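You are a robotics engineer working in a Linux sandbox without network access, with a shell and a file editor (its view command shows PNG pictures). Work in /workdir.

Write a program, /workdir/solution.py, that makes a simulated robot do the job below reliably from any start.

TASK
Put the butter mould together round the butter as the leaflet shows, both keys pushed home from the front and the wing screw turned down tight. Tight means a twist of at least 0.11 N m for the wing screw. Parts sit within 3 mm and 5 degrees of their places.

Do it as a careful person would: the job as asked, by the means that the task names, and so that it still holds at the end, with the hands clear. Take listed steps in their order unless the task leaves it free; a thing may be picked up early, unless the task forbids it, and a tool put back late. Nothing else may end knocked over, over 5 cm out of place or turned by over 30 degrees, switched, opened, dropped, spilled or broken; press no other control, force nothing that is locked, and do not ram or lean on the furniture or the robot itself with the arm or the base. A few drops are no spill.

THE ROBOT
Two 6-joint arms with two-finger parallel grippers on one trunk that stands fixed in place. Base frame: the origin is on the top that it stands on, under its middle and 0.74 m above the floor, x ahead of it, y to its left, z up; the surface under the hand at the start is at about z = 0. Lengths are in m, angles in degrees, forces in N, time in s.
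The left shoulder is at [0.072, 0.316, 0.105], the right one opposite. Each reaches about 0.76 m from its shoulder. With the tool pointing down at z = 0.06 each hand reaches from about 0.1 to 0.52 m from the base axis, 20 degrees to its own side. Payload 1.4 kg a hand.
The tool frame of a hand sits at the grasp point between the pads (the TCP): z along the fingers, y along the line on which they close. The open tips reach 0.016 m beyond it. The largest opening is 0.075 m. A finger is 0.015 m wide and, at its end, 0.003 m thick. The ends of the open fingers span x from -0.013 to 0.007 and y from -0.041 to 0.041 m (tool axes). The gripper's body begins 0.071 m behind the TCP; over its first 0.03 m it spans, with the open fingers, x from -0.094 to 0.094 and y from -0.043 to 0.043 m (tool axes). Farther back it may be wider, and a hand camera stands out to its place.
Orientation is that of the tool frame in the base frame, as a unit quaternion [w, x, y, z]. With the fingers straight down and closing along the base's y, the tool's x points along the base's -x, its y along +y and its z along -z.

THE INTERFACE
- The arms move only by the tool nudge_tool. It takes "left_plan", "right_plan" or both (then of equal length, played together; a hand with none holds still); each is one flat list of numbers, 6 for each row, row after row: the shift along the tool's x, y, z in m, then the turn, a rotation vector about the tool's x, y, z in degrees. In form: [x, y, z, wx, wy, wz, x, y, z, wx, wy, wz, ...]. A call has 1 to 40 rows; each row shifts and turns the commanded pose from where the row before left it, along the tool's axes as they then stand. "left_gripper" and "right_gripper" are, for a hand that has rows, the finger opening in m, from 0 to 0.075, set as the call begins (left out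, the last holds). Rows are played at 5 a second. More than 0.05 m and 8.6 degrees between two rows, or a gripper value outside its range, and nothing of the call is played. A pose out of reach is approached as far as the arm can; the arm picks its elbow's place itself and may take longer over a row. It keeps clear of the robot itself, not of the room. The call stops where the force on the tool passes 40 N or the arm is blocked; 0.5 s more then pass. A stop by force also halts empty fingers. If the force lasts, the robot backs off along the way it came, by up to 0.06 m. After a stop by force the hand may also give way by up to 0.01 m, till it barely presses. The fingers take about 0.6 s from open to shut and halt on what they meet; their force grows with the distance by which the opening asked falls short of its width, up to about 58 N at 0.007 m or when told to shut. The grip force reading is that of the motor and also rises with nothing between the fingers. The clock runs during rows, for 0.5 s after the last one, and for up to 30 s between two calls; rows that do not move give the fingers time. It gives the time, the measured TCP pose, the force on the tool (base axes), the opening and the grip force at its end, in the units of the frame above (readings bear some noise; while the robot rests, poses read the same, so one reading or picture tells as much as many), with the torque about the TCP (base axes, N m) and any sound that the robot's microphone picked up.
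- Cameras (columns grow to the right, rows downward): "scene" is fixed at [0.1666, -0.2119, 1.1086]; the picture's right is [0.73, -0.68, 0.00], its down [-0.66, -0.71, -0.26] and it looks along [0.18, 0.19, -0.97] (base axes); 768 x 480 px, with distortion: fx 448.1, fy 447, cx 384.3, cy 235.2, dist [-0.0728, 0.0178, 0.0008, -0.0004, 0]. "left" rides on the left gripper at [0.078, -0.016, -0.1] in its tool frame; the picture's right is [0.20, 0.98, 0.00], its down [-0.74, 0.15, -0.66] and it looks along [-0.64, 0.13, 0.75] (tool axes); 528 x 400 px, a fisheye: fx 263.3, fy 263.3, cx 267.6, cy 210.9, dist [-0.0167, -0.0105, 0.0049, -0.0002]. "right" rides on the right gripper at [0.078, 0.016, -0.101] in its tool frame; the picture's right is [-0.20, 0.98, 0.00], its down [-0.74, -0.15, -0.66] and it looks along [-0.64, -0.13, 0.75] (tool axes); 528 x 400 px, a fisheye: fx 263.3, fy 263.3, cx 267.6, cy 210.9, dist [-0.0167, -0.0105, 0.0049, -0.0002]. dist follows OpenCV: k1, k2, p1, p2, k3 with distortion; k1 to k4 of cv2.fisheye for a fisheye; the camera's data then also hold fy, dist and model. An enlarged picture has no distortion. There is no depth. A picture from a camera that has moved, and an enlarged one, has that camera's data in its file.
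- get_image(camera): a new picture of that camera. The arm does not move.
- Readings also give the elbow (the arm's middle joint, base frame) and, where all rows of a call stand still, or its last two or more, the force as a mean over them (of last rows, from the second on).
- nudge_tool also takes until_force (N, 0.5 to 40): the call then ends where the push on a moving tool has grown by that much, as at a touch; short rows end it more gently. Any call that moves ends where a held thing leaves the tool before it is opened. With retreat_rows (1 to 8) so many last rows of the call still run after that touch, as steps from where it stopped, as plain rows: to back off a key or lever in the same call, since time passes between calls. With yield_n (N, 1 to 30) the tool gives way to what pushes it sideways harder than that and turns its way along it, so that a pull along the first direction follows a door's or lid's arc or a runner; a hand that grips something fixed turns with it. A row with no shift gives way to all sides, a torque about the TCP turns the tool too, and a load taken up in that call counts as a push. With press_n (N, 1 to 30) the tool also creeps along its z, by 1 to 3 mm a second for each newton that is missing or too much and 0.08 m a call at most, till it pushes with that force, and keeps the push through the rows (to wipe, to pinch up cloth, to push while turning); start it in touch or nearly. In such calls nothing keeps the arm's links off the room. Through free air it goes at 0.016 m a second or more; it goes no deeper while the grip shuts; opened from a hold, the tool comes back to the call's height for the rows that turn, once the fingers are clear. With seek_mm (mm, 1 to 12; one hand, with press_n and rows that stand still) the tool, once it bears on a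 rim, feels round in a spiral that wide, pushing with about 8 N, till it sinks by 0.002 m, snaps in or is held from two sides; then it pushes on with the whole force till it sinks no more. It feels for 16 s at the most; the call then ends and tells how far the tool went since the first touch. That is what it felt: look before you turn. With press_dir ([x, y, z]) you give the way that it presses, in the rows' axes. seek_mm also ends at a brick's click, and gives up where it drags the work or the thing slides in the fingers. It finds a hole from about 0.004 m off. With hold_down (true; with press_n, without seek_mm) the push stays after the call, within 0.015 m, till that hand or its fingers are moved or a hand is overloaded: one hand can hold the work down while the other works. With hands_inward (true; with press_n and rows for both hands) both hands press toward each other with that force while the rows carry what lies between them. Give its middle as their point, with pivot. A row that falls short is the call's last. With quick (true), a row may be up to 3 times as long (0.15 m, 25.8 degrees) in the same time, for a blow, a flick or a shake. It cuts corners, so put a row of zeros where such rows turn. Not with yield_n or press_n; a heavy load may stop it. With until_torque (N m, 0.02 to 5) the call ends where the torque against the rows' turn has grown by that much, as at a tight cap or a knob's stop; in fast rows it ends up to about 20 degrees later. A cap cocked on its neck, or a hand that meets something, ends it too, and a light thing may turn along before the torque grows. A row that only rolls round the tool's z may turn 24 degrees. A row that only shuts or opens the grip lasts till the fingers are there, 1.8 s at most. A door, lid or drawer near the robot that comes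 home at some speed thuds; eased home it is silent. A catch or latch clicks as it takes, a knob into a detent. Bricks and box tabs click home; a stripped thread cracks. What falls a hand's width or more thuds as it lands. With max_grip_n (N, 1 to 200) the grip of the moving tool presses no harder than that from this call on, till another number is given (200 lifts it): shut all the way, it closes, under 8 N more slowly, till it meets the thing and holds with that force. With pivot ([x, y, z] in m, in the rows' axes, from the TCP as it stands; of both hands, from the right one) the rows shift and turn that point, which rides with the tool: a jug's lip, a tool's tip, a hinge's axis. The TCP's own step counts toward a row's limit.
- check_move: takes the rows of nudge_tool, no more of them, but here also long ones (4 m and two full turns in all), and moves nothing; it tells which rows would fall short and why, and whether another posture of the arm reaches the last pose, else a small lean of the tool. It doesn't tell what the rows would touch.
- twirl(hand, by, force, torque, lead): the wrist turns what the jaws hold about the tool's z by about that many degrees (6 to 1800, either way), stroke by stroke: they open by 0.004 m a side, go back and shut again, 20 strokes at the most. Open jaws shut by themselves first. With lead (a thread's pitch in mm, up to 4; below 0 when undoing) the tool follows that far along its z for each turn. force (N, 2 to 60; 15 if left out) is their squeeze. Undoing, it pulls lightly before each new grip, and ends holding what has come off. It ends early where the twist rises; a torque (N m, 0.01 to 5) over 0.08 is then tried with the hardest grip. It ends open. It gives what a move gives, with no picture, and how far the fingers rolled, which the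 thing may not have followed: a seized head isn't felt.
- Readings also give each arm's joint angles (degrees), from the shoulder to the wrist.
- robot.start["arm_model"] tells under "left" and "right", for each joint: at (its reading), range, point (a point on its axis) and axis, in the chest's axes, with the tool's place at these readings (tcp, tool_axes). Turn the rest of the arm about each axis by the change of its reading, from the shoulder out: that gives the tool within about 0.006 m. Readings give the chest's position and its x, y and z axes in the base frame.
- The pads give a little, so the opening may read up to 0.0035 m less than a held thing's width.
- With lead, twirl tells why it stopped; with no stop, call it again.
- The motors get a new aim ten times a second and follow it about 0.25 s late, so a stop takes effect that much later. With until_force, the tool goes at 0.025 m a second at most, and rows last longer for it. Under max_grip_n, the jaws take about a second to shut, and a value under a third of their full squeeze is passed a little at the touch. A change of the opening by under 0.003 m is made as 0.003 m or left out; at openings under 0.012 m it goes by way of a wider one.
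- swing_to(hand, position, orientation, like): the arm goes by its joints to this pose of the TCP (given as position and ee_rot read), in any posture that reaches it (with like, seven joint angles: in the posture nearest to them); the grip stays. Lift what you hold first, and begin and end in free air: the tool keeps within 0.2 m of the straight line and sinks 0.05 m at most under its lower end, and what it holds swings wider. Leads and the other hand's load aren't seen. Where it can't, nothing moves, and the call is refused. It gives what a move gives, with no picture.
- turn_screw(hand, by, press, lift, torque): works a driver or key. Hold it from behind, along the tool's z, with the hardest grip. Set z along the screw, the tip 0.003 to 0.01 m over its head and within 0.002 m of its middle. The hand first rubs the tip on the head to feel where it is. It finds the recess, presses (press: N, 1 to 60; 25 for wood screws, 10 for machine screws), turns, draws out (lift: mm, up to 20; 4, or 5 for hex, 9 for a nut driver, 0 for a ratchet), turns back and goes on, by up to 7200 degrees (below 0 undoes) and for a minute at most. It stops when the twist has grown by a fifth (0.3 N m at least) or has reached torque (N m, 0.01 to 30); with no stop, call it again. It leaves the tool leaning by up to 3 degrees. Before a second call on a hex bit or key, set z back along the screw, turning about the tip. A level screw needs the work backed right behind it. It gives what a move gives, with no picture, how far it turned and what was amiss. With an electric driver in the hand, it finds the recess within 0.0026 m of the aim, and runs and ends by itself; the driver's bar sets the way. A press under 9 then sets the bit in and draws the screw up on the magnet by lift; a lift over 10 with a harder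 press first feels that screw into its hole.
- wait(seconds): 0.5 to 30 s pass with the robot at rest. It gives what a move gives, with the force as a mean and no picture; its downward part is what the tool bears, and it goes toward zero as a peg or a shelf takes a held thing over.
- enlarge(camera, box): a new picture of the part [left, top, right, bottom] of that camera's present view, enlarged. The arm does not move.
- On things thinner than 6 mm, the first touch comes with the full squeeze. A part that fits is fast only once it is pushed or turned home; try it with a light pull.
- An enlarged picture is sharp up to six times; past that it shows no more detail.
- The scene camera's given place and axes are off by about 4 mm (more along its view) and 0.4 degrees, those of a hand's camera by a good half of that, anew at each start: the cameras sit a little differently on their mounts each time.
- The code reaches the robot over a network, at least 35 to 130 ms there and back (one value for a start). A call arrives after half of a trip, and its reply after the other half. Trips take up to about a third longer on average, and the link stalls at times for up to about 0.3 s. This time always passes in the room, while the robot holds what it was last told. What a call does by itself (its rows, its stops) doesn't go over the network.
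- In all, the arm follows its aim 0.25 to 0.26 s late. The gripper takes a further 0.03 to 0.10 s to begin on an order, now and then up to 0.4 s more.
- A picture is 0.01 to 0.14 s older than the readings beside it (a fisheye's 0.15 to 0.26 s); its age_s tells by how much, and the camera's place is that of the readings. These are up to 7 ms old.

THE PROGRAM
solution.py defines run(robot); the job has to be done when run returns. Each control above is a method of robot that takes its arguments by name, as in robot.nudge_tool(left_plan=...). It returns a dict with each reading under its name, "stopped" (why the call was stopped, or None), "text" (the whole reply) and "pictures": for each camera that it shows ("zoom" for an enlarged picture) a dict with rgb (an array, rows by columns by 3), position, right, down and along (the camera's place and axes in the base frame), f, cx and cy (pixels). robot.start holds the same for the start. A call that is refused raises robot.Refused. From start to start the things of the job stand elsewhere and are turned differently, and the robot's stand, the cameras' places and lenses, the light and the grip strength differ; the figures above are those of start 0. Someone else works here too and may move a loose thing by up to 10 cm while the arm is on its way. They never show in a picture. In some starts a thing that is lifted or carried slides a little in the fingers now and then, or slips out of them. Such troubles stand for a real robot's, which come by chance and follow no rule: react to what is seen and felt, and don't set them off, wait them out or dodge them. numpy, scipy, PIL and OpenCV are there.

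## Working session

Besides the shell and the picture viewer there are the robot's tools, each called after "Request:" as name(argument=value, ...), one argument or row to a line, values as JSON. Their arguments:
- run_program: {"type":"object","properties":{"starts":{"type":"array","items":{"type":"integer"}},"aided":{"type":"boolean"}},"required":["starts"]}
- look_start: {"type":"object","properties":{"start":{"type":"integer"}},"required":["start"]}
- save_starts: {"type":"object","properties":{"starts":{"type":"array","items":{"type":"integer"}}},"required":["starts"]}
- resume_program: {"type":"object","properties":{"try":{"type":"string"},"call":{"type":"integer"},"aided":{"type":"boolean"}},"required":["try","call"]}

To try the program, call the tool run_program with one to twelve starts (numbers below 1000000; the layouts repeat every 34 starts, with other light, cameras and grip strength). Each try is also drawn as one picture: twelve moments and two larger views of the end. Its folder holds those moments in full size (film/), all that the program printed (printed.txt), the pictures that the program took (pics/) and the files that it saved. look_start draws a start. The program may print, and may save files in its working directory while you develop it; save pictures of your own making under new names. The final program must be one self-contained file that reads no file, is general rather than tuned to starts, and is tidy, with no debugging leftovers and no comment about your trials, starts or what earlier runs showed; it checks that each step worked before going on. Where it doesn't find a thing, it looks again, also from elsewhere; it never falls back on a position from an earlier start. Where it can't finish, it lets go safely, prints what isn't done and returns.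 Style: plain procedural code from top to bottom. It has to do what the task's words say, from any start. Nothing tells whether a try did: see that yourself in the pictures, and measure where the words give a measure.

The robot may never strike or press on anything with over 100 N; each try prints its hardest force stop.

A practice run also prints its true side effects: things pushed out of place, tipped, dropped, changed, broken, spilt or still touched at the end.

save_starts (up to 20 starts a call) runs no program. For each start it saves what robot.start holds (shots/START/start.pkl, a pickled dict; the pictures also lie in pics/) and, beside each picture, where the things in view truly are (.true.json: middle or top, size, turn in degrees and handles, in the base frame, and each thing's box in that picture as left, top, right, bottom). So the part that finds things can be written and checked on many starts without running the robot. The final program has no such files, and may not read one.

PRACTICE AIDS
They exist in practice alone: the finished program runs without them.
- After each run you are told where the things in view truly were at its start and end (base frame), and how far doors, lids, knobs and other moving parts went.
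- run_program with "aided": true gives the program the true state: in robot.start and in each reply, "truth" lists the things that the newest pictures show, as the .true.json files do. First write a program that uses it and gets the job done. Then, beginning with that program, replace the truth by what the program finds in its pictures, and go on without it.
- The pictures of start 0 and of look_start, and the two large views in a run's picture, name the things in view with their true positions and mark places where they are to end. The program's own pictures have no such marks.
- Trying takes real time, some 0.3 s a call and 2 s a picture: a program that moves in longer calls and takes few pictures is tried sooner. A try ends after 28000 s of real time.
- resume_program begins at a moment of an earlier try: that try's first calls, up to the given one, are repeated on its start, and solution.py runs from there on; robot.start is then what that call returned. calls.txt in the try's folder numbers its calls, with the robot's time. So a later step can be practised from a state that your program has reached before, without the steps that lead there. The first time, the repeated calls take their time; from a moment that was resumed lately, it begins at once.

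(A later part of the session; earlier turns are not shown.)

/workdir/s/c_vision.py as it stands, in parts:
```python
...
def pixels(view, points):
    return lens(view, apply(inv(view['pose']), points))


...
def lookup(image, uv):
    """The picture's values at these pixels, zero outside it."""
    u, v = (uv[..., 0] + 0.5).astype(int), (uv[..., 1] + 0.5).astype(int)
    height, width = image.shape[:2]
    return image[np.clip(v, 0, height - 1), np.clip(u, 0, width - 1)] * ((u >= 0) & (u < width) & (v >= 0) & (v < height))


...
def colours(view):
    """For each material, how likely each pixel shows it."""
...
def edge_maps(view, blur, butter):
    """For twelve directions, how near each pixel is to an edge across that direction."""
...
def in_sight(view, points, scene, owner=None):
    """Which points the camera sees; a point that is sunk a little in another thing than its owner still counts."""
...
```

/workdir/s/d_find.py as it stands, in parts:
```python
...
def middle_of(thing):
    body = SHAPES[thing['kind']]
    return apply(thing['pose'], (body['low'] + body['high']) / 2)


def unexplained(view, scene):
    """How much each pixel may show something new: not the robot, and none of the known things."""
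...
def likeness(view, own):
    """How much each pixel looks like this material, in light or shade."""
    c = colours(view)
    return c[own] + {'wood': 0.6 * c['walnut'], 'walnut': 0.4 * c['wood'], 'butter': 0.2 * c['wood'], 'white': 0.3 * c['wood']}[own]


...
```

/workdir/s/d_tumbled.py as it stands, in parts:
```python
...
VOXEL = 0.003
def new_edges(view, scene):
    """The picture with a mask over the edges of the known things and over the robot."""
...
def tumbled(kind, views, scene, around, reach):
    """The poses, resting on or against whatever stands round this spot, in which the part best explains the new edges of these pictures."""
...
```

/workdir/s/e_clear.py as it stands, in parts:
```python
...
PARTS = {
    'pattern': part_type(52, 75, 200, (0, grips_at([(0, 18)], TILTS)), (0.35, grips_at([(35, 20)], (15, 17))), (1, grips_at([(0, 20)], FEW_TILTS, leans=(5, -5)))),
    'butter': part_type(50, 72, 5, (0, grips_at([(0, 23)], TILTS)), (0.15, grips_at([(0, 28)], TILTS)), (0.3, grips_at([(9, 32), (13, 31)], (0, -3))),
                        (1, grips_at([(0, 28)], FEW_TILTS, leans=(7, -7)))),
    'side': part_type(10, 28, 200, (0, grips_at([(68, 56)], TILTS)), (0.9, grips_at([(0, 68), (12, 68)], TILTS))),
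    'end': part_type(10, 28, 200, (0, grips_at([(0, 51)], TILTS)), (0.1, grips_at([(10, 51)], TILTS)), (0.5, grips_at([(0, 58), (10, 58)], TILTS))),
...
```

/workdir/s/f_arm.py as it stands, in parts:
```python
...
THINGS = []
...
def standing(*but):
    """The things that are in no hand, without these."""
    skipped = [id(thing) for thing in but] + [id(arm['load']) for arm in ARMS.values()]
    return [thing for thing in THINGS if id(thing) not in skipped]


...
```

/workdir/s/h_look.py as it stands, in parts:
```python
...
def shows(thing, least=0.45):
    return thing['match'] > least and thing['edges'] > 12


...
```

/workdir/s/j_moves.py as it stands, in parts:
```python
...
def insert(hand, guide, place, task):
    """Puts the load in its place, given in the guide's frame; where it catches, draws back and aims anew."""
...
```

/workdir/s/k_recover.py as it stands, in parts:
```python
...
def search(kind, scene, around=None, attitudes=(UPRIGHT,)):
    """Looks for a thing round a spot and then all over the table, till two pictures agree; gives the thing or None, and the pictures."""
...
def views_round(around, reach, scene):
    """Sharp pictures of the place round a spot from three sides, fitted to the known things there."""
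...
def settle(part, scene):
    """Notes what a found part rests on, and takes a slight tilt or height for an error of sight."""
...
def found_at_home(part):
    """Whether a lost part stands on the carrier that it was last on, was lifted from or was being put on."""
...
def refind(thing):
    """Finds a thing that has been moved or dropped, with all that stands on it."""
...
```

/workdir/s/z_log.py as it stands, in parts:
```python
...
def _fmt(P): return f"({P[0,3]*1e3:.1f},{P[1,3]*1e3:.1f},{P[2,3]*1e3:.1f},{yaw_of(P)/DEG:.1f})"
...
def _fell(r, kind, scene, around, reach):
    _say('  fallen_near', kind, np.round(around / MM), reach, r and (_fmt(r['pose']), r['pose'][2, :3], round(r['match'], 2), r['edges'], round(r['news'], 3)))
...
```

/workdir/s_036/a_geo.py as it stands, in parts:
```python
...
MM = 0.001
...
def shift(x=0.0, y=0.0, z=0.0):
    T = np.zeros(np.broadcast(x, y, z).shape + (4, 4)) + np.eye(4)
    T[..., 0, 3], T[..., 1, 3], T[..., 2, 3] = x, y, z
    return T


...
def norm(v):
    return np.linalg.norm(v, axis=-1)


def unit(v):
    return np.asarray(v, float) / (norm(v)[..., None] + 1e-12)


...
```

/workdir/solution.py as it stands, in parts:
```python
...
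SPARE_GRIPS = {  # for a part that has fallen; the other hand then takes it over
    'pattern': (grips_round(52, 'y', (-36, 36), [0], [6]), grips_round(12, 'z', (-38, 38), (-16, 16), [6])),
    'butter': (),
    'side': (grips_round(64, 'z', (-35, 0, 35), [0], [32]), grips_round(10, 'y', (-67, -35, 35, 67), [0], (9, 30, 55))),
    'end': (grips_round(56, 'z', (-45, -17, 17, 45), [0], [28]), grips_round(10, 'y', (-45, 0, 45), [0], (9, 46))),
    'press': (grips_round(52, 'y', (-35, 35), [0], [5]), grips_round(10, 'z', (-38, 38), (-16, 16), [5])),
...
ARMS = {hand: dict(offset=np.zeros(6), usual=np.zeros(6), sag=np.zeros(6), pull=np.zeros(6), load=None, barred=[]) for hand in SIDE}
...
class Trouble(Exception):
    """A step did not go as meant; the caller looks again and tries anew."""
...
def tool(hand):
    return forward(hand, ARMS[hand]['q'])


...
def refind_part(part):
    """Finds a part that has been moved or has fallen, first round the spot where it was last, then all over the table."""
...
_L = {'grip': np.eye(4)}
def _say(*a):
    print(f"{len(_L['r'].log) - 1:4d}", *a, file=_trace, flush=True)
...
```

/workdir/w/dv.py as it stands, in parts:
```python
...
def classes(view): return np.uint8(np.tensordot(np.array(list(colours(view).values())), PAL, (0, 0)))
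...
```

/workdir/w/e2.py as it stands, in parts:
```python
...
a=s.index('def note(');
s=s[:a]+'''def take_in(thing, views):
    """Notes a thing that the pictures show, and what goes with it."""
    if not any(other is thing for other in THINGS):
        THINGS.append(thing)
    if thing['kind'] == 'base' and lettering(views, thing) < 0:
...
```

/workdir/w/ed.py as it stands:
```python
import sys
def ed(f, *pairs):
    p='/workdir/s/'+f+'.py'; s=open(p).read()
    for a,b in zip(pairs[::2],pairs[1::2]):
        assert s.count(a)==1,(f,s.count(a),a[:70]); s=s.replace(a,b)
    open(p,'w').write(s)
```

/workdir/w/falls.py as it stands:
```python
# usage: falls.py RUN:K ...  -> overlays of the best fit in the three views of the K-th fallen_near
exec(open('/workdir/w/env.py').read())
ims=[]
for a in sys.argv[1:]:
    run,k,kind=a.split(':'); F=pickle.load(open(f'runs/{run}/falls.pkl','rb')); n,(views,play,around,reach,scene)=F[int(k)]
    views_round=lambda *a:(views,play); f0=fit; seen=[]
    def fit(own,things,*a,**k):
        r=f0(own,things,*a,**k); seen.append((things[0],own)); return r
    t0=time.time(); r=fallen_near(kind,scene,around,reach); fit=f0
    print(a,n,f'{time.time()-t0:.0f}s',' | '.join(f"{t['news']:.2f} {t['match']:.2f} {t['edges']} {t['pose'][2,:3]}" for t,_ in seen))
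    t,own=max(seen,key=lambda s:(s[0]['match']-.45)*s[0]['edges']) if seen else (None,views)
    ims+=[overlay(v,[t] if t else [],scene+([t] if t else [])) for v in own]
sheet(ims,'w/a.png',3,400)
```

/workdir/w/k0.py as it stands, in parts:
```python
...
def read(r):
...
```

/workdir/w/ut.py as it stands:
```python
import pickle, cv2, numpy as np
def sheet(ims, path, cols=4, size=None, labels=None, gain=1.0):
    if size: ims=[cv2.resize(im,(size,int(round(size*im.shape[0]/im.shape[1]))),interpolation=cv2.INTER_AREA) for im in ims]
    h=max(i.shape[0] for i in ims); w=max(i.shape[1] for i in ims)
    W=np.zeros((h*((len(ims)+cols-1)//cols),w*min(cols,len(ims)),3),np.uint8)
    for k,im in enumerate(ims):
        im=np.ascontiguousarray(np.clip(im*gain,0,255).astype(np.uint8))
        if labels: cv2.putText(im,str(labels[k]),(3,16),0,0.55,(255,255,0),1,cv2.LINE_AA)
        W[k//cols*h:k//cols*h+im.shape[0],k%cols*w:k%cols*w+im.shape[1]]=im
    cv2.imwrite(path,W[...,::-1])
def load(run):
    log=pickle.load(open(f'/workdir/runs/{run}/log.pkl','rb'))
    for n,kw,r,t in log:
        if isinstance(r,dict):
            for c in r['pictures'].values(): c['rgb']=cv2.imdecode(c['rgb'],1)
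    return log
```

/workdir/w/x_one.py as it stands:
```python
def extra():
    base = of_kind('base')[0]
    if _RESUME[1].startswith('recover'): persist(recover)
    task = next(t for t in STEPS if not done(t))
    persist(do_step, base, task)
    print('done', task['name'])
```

View /workdir/w/a.png

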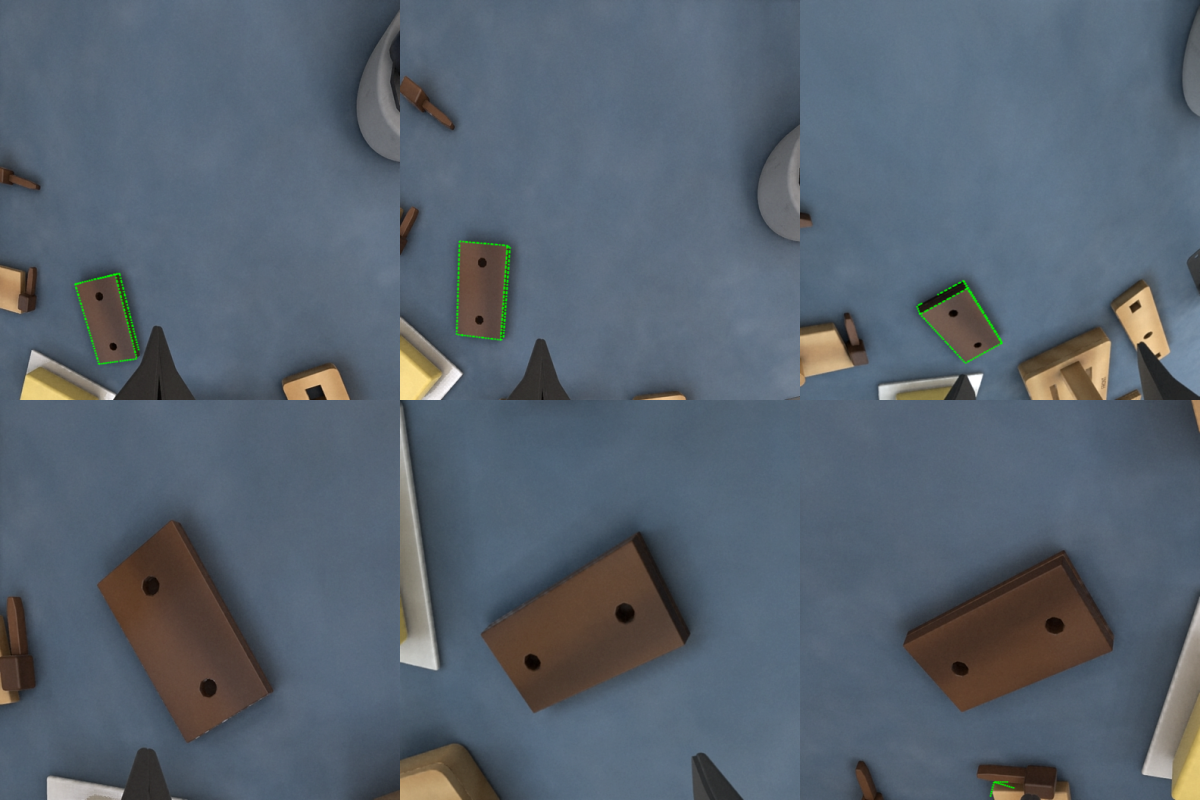

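```bash
cd /workdir && cat > /tmp/v.py <<'EOF'
exec(open('/workdir/w/env.py').read())
F=pickle.load(open('runs/038_start16/falls.pkl','rb')); ims=[]
for k in (1,3):
    n,(views,play,around,reach,scene)=F[k]
    v=views[0]
    ims+=[v['rgb'],classes(v),np.dstack([new_edges(v,scene)['mask']*255,np.uint8(255*np.clip(likeness(v,'walnut'),0,1)),edge_maps(new_edges(v,scene),9,False).max(0)])]
sheet(ims,'w/a.png',3,400)
EOF
python3 /tmp/v.py
```

```text
(no output)
```

View /workdir/w/a.png

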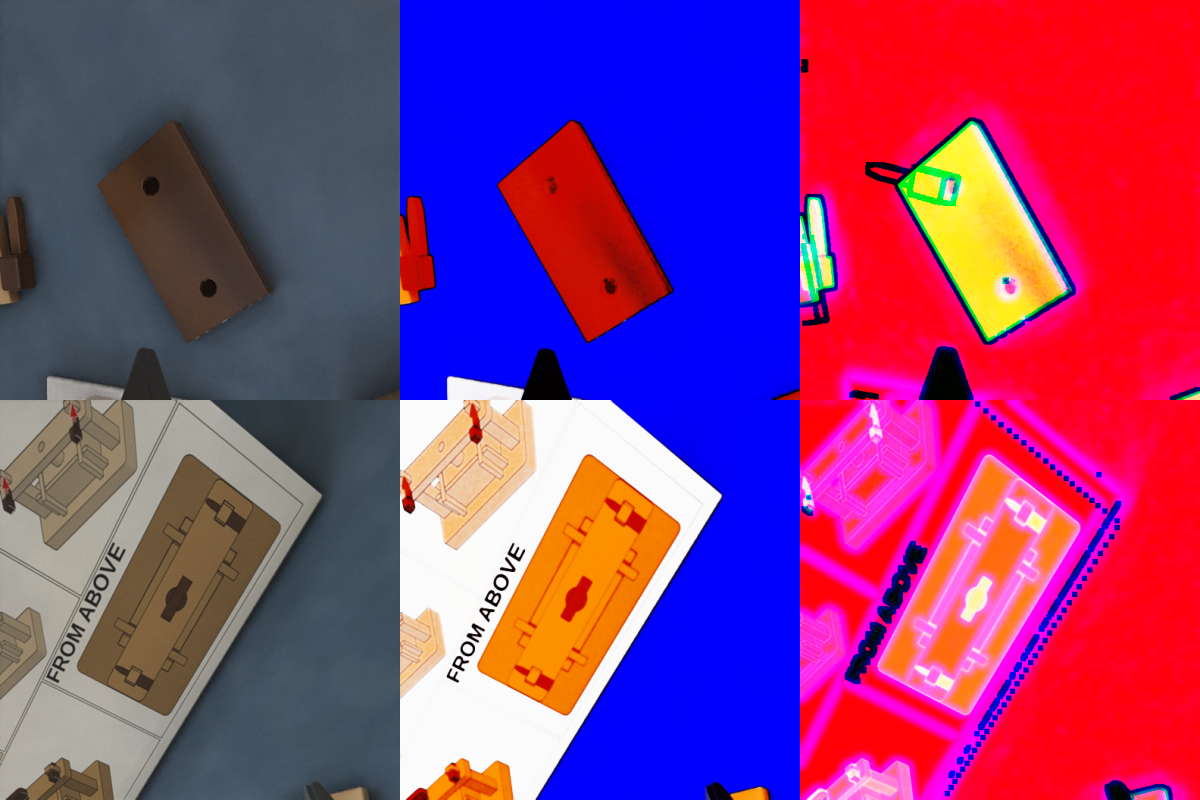

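```bash
cd /workdir && cat > /tmp/e5.py <<'EOF'
import sys; sys.path.insert(0,'w')
from ed import ed
ed('d_tumbled',"    known = np.uint8(colours(view)['robot'] > 0.8)\n","    known = cv2.morphologyEx(np.uint8(colours(view)['robot'] > 0.8), cv2.MORPH_OPEN, np.ones((11, 11)))\n",
"    visible = [in_sight(view, voxels, scene).reshape(size) for view in views]\n",
"    visible = [(in_sight(view, voxels, scene) & (norm(voxels[:, :2] - around[:2]) < reach - VOXEL)).reshape(size) for view in views]\n",
"    wrong = [cv2.erode(1 - likeness(view, body['colour']), np.ones((15, 15))) for view in views]\n",
"    leaflet = [thing for thing in scene if thing['kind'] == 'leaflet']\n    wrong = [cv2.erode(1 - likeness(view, body['colour']) * unexplained(view, leaflet), np.ones((15, 15))) for view in views]\n",
"np.sum([lookup(off_colour, pixels(view, spots)) for view, off_colour in zip(views, wrong)], 0) < 0.9]",
"np.sum([lookup(off_colour, pixels(view, spots)) * seen.ravel()[near] for view, seen, off_colour in zip(views, visible, wrong)], 0) < 0.9]",
"    spots = voxels[np.abs(voxels[:, 2] - 0.012 - np.repeat(heights.ravel(), size[2])) < 0.02]\n",
"    near = (np.abs(voxels[:, 2] - 0.012 - np.repeat(heights.ravel(), size[2])) < 0.02) & (np.sum(visible, 0).ravel() > 1)\n    spots = voxels[near]\n")
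ed('k_recover',"""    return views, 0.5 if known else 2.0
""","""    for thing in known:
        if thing['kind'] in PARTS and 'on' not in thing and thing['edges'] > 30 and thing['match'] < 0.4:
            thing['lost'] = True
    return views, 0.5 if any(shows(thing, 0.6) for thing in known) else 2.0
""",
"""def fallen_near(kind, scene, around, reach):
    \"\"\"The part as it lies near this spot, in whatever attitude; None if it is not there.\"\"\"
    views, play = views_round(around, reach, scene)
    found = tumbled(kind, views, scene, around, reach + 0.02)
""","""def known_things():
    return [thing for thing in standing() if not thing.get('lost')]


def fallen_near(kind, around, reach):
    \"\"\"The part as it lies near this spot, in whatever attitude; None if it is not there.\"\"\"
    views, play = views_round(around, reach, known_things())
    scene = known_things()
    found = tumbled(kind, views, scene, around, reach + 0.03)
""",
"    return max((thing for thing in found if thing['match'] > 0.5 and thing['news'] > 0.03), key=lambda thing: (thing['match'] - 0.45) * thing['edges'], default=None)",
"    found = [thing for thing in found if thing['match'] > 0.5 and thing['edges'] > 60 and thing['news'] > 0.03]\n    return max(found, key=lambda thing: (thing['match'] - 0.45) * thing['edges'], default=None)",
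"""    kind, scene = part['kind'], standing(part)
    found = fallen_near(kind, scene, np.r_[middle_of(part)[:2], 0.025], 0.13)
""","""    kind = part['kind']
    found = fallen_near(kind, np.r_[middle_of(part)[:2], 0.025], 0.13)
""","search(kind, scene, middle_of(part)[:2], (*ATT","search(kind, known_things(), middle_of(part)[:2], (*ATT",
"fallen_near(kind, scene, middle_of(found),","fallen_near(kind, middle_of(found),",
"            return settle(part, scene)","            return settle(part, known_things())",
'''    """Finds a thing that has been moved or dropped, with all that stands on it."""
    if found_at_home(thing):''','''    """Finds a thing that has been moved or dropped, with all that stands on it."""
    if found_at_home(thing):''',
"""    for thing in THINGS:
        if thing.get('lost'):
            refind(thing)
            del thing['lost']
""","""    find_lost()
""",
'''def recover():''','''def find_lost():
    for thing in THINGS * 2:
        if thing.get('lost'):
            refind(thing)
            del thing['lost']


def recover():''')
ed('j_moves',"""    part['pose'] = shift(*way - 0.012 * unit(way)) @ part['pose']
    refind(part)
""","""    part.update(pose=shift(*way - 0.012 * unit(way)) @ part['pose'], lost=True)
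    find_lost()
""")
ed('z_log',"def _fell(r, kind, scene, around, reach):","def _fell(r, kind, around, reach):",
"(_fmt(r['pose']), r['pose'][2, :3], round(r['match'], 2), r['edges'], round(r['news'], 3)))","f\"{_fmt(r['pose'])} {r['pose'][2, :3]} m{r['match']:.2f}/{r['edges']} new {r['news']:.2f}\")",
"np.round(around / MM), reach, r and","np.round(around / MM), round(reach, 2), r and")
EOF
python3 /tmp/e5.py; sed -i 's/r=fallen_near(kind,scene,around,reach)/THINGS[:]=scene; r=fallen_near(kind,around,reach)/; s/f"{t\[.news.\]:.2f} {t\[.match.\]:.2f} {t\[.edges.\]} {t\[.pose.\]\[2,:3\]}" for t,_ in seen/f"{t['"'"'news'"'"']:.2f} {t['"'"'match'"'"']:.2f} {t['"'"'edges'"'"']} {t['"'"'pose'"'"'][2,:3].round(1)}" for t,_ in sorted(seen,key=lambda s:-(s[0]["match"]-.45)*s[0]["edges"])[:4]/' w/falls.py; python3 w/falls.py 038_start16:0:pattern 038_start16:1:pattern 038_start16:2:pattern 038_start16:3:pattern;  ./mk resume 036_start16 recover w/x_one.py
```

```text
038_start16:0:pattern 16 17s 0.26 0.93 286 [-0. -0.  1.] | 0.26 0.93 284 [-0.  0. -1.] | 0.26 0.88 279 [-0.1  0.  -1. ] | 0.26 0.86 276 [-0.1 -0.   1. ]
038_start16:1:pattern 34 12s 0.16 0.67 677 [-0.  0. -1.] | 0.16 0.46 1105 [0. 0. 1.]
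038_start16:2:pattern 62 20s 0.19 0.89 323 [-0.   0.1 -1. ] | 0.19 0.89 319 [-0.  -0.1  1. ] | 0.20 0.92 267 [ 0. -0. -1.] | 0.20 0.91 269 [0. 0. 1.]
038_start16:3:pattern 74 3s 
call 79
```

Request:
resume_program(
  try="036_start16",
  call=79,
)

```text
start 16: the program ran to its end; ended at 358 s after 126 calls; force stops 0; side effects: none; picture: runs/039_start16/film.png
truly, at the start (base frame, m): mould base middle [0.385, 0.25, 0.078], turned -92.0 degrees; pattern block middle [0.193, -0.026, 0.006], turned -122.0 degrees; block of butter middle [0.454, 0.031, 0.021], turned -61.0 degrees; pressing block middle [0.434, -0.139, 0.017], turned 131.0 degrees; long side middle [0.433, 0.53, 0.037], turned -121.0 degrees; end board middle [0.364, 0.571, 0.033], turned -121.0 degrees; wooden key middle [0.319, -0.073, 0.009], turned -162.0 degrees; long side middle [0.468, 0.51, 0.037], turned -121.0 degrees; end board middle [0.399, 0.551, 0.033], turned -121.0 degrees; wooden key middle [0.316, -0.188, 0.009], turned 34.0 degrees; bridge bar middle [0.197, 0.279, 0.008], turned -98.0 degrees; wing screw middle [0.504, 0.489, 0.032], turned -121.0 degrees; drying block middle [0.435, 0.53, 0.01], turned -121.0 degrees; leaflet middle [0.678, -0.122, 0.133], turned -98.0 degrees; butter slab middle [0.454, 0.031, 0.003], turned -61.0 degrees
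truly, at the end (base frame, m): mould base middle [0.359, 0.252, 0.078], turned -120.0 degrees; pattern block middle [0.359, 0.251, 0.038], turned 60.0 degrees; block of butter middle [0.454, 0.031, 0.021], turned -61.0 degrees; pressing block middle [0.434, -0.139, 0.017], turned 131.0 degrees; long side middle [0.433, 0.53, 0.037], turned -121.0 degrees; end board middle [0.364, 0.571, 0.033], turned -121.0 degrees; wooden key middle [0.39, -0.1, 0.009], turned 125.0 degrees; long side middle [0.468, 0.51, 0.037], turned -121.0 degrees; end board middle [0.399, 0.551, 0.033], turned -121.0 degrees; wooden key middle [0.316, -0.188, 0.009], turned 34.0 degrees; bridge bar middle [0.197, 0.279, 0.008], turned -98.0 degrees; wing screw middle [0.504, 0.489, 0.032], turned -121.0 degrees; drying block middle [0.435, 0.53, 0.01], turned -121.0 degrees
done pattern block
calls 127 real s 281 cpu 68
```

```bash
cd /workdir && cut -c1-170 runs/039_start16/trace.txt | head -60
```

```text
   0 STEP recover
   1 found_at_home False
  15   fallen_near pattern [204. -23.  25.] 0.13 (315.0,-11.0,4.7,65.2) [ 0.   -0.01  1.  ] m0.93/286 new 0.26
  33   fallen_near pattern [315. -11.  11.] 0.07 (316.0,-26.3,3.9,64.7) [-0.03 -0.   -1.  ] m0.72/668 new 0.19
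  33   settled (315.9,-26.4,12.0,64.7) [-0. -0. -1.] False
  33 found_at_home False
  49   fallen_near key [304. -73.  25.] 0.13 (373.6,-114.1,6.8,123.2) [-0.04  0.05  1.  ] m0.87/246 new 0.20
  63   fallen_near key [ 374. -114.   16.] 0.04 (376.3,-105.7,2.7,124.6) [-0.03  0.05  1.  ] m0.85/687 new 0.21
  63   settled (376.5,-105.2,0.0,124.5) [-0.  0.  1.] False
  63 STEP pattern block
  63 pick right pattern (314.7,-22.1,12.0,65.2) grip [-36.   0.  -6.] tilt 0 lean 0 SPARE 52 up [-0. -0. -1.]
  67   look r pattern m0.92/307 w0.91 shift [-10.1   1.1  -6.9]
  70   look r pattern m0.91/324 w0.87 shift [-0.7 -0.5  0.1]
  72   gap 51.0
  76   look r | load m0.89/279 slip [ 0.2  0.1 -1.3] [-0.1  0.   0. ]
  76 hand_over right
  80   look r | load m0.89/271 slip [ 0.3  0.2 -1.2] [-0.1 -0.   0.1]
  84   look l pattern m0.91/1620 w0.91 shift [ 0.3  0.4 -3.9]
  87   look l pattern m0.90/1675 w0.89 shift [ 0.1  0.9 -0.7]
  89   gap 51.3
  95   look l | load m0.90/1651 slip [ 1.9 -0.2  1.8] [  -0.1 -164.9    0.1]
  95 insert pattern block
  99   look l base m0.76/522 w0.71 shift [ 6.8  2.6 -2. ] | load m0.93/1689 off [ -6.8   4.7 133.8] [4.6 1.4 0.1]
 103   look l base m0.78/562 w0.65 shift [ 3.3  1.  -2.1] | load m0.93/1689 off [-2.5  1.2 25.3] [ 0.3  0.5 -0.1]
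 106   look l base m0.77/561 w0.62 shift [ 0.2 -0.4 -0.4] | load m0.93/1691 off [-0.5 -1.3 28.2] [-0.3 -0.1  0.1]
 110   look l base m0.73/584 w0.66 shift [ 0.1 -0.2 -0.9] | load m0.93/1690 off [0.6 0.2 8.8] [-0.2 -0.2 -0.1]
 113   look l base m0.74/543 w0.68 shift [-0.1 -1.  -0.3] | load m0.92/1691 off [ 0.1 -0.3 11.4] [0.2 0.2 0.1]
 115   feed [-1.3 -0.5 -1.5]
 117   look l base m0.74/540 w0.72 shift [-0.8 -0.3 -0.8] | load m0.92/1689 off [-0.3  0.4  0.2] [-0.4  0.2  0.1]
 122   look l pattern m0.92/1709 w0.86 shift [ 0.5 -0.9 -0.6] at (-0.6,0.5,31.3,0.2)
 122 STEP recover+
```

```bash
cd /workdir
cat > w/x_drop.py <<'EOF'

# dev only: lets parts fall at random moments
_D = dict(rng=None, left=None, had=set(), chance=0.5)
_grasp, _play = grasp, play
def grasp(hand, part, *a):
    _grasp(hand, part, *a)
    if _D['rng'] is None: _D['rng'] = np.random.default_rng(int(abs(_L['r'].start['left_position'][0] * 1e4 + _L['r'].start['right_position'][1] * 1e6)) + _SEED)
    first = id(part) not in _D['had']; _D['had'].add(id(part)); _D['left'] = None
    if first and part['kind'] != 'butter' and _D['rng'].random() < _D['chance']:
        _D['left'] = int(_D['rng'].choice([_D['rng'].integers(6, 11), _D['rng'].integers(10, 26)]))
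def play(hand, path, opening=None, **options):
    arm = ARMS[hand]
    if arm['load'] and _D['left'] is not None and opening is None:
        if len(path) < _D['left']: _D['left'] -= len(path)
        else:
            n, _D['left'] = _D['left'], None
            _play(hand, path[:max(n, 1)])
            _say('DROP', arm['load']['kind'], _fmt(tool(hand) @ arm['held']))
            _play(hand, [arm['aim']] * 3, min(0.075, arm['gap'] + 0.005))
            raise Trouble('dropped on purpose')
    return _play(hand, path, opening, **options)
_SEED = 0
EOF
./mk; cat w/x_drop.py >> solution.py; python3 -m py_compile solution.py
```

```text
(no output)
```

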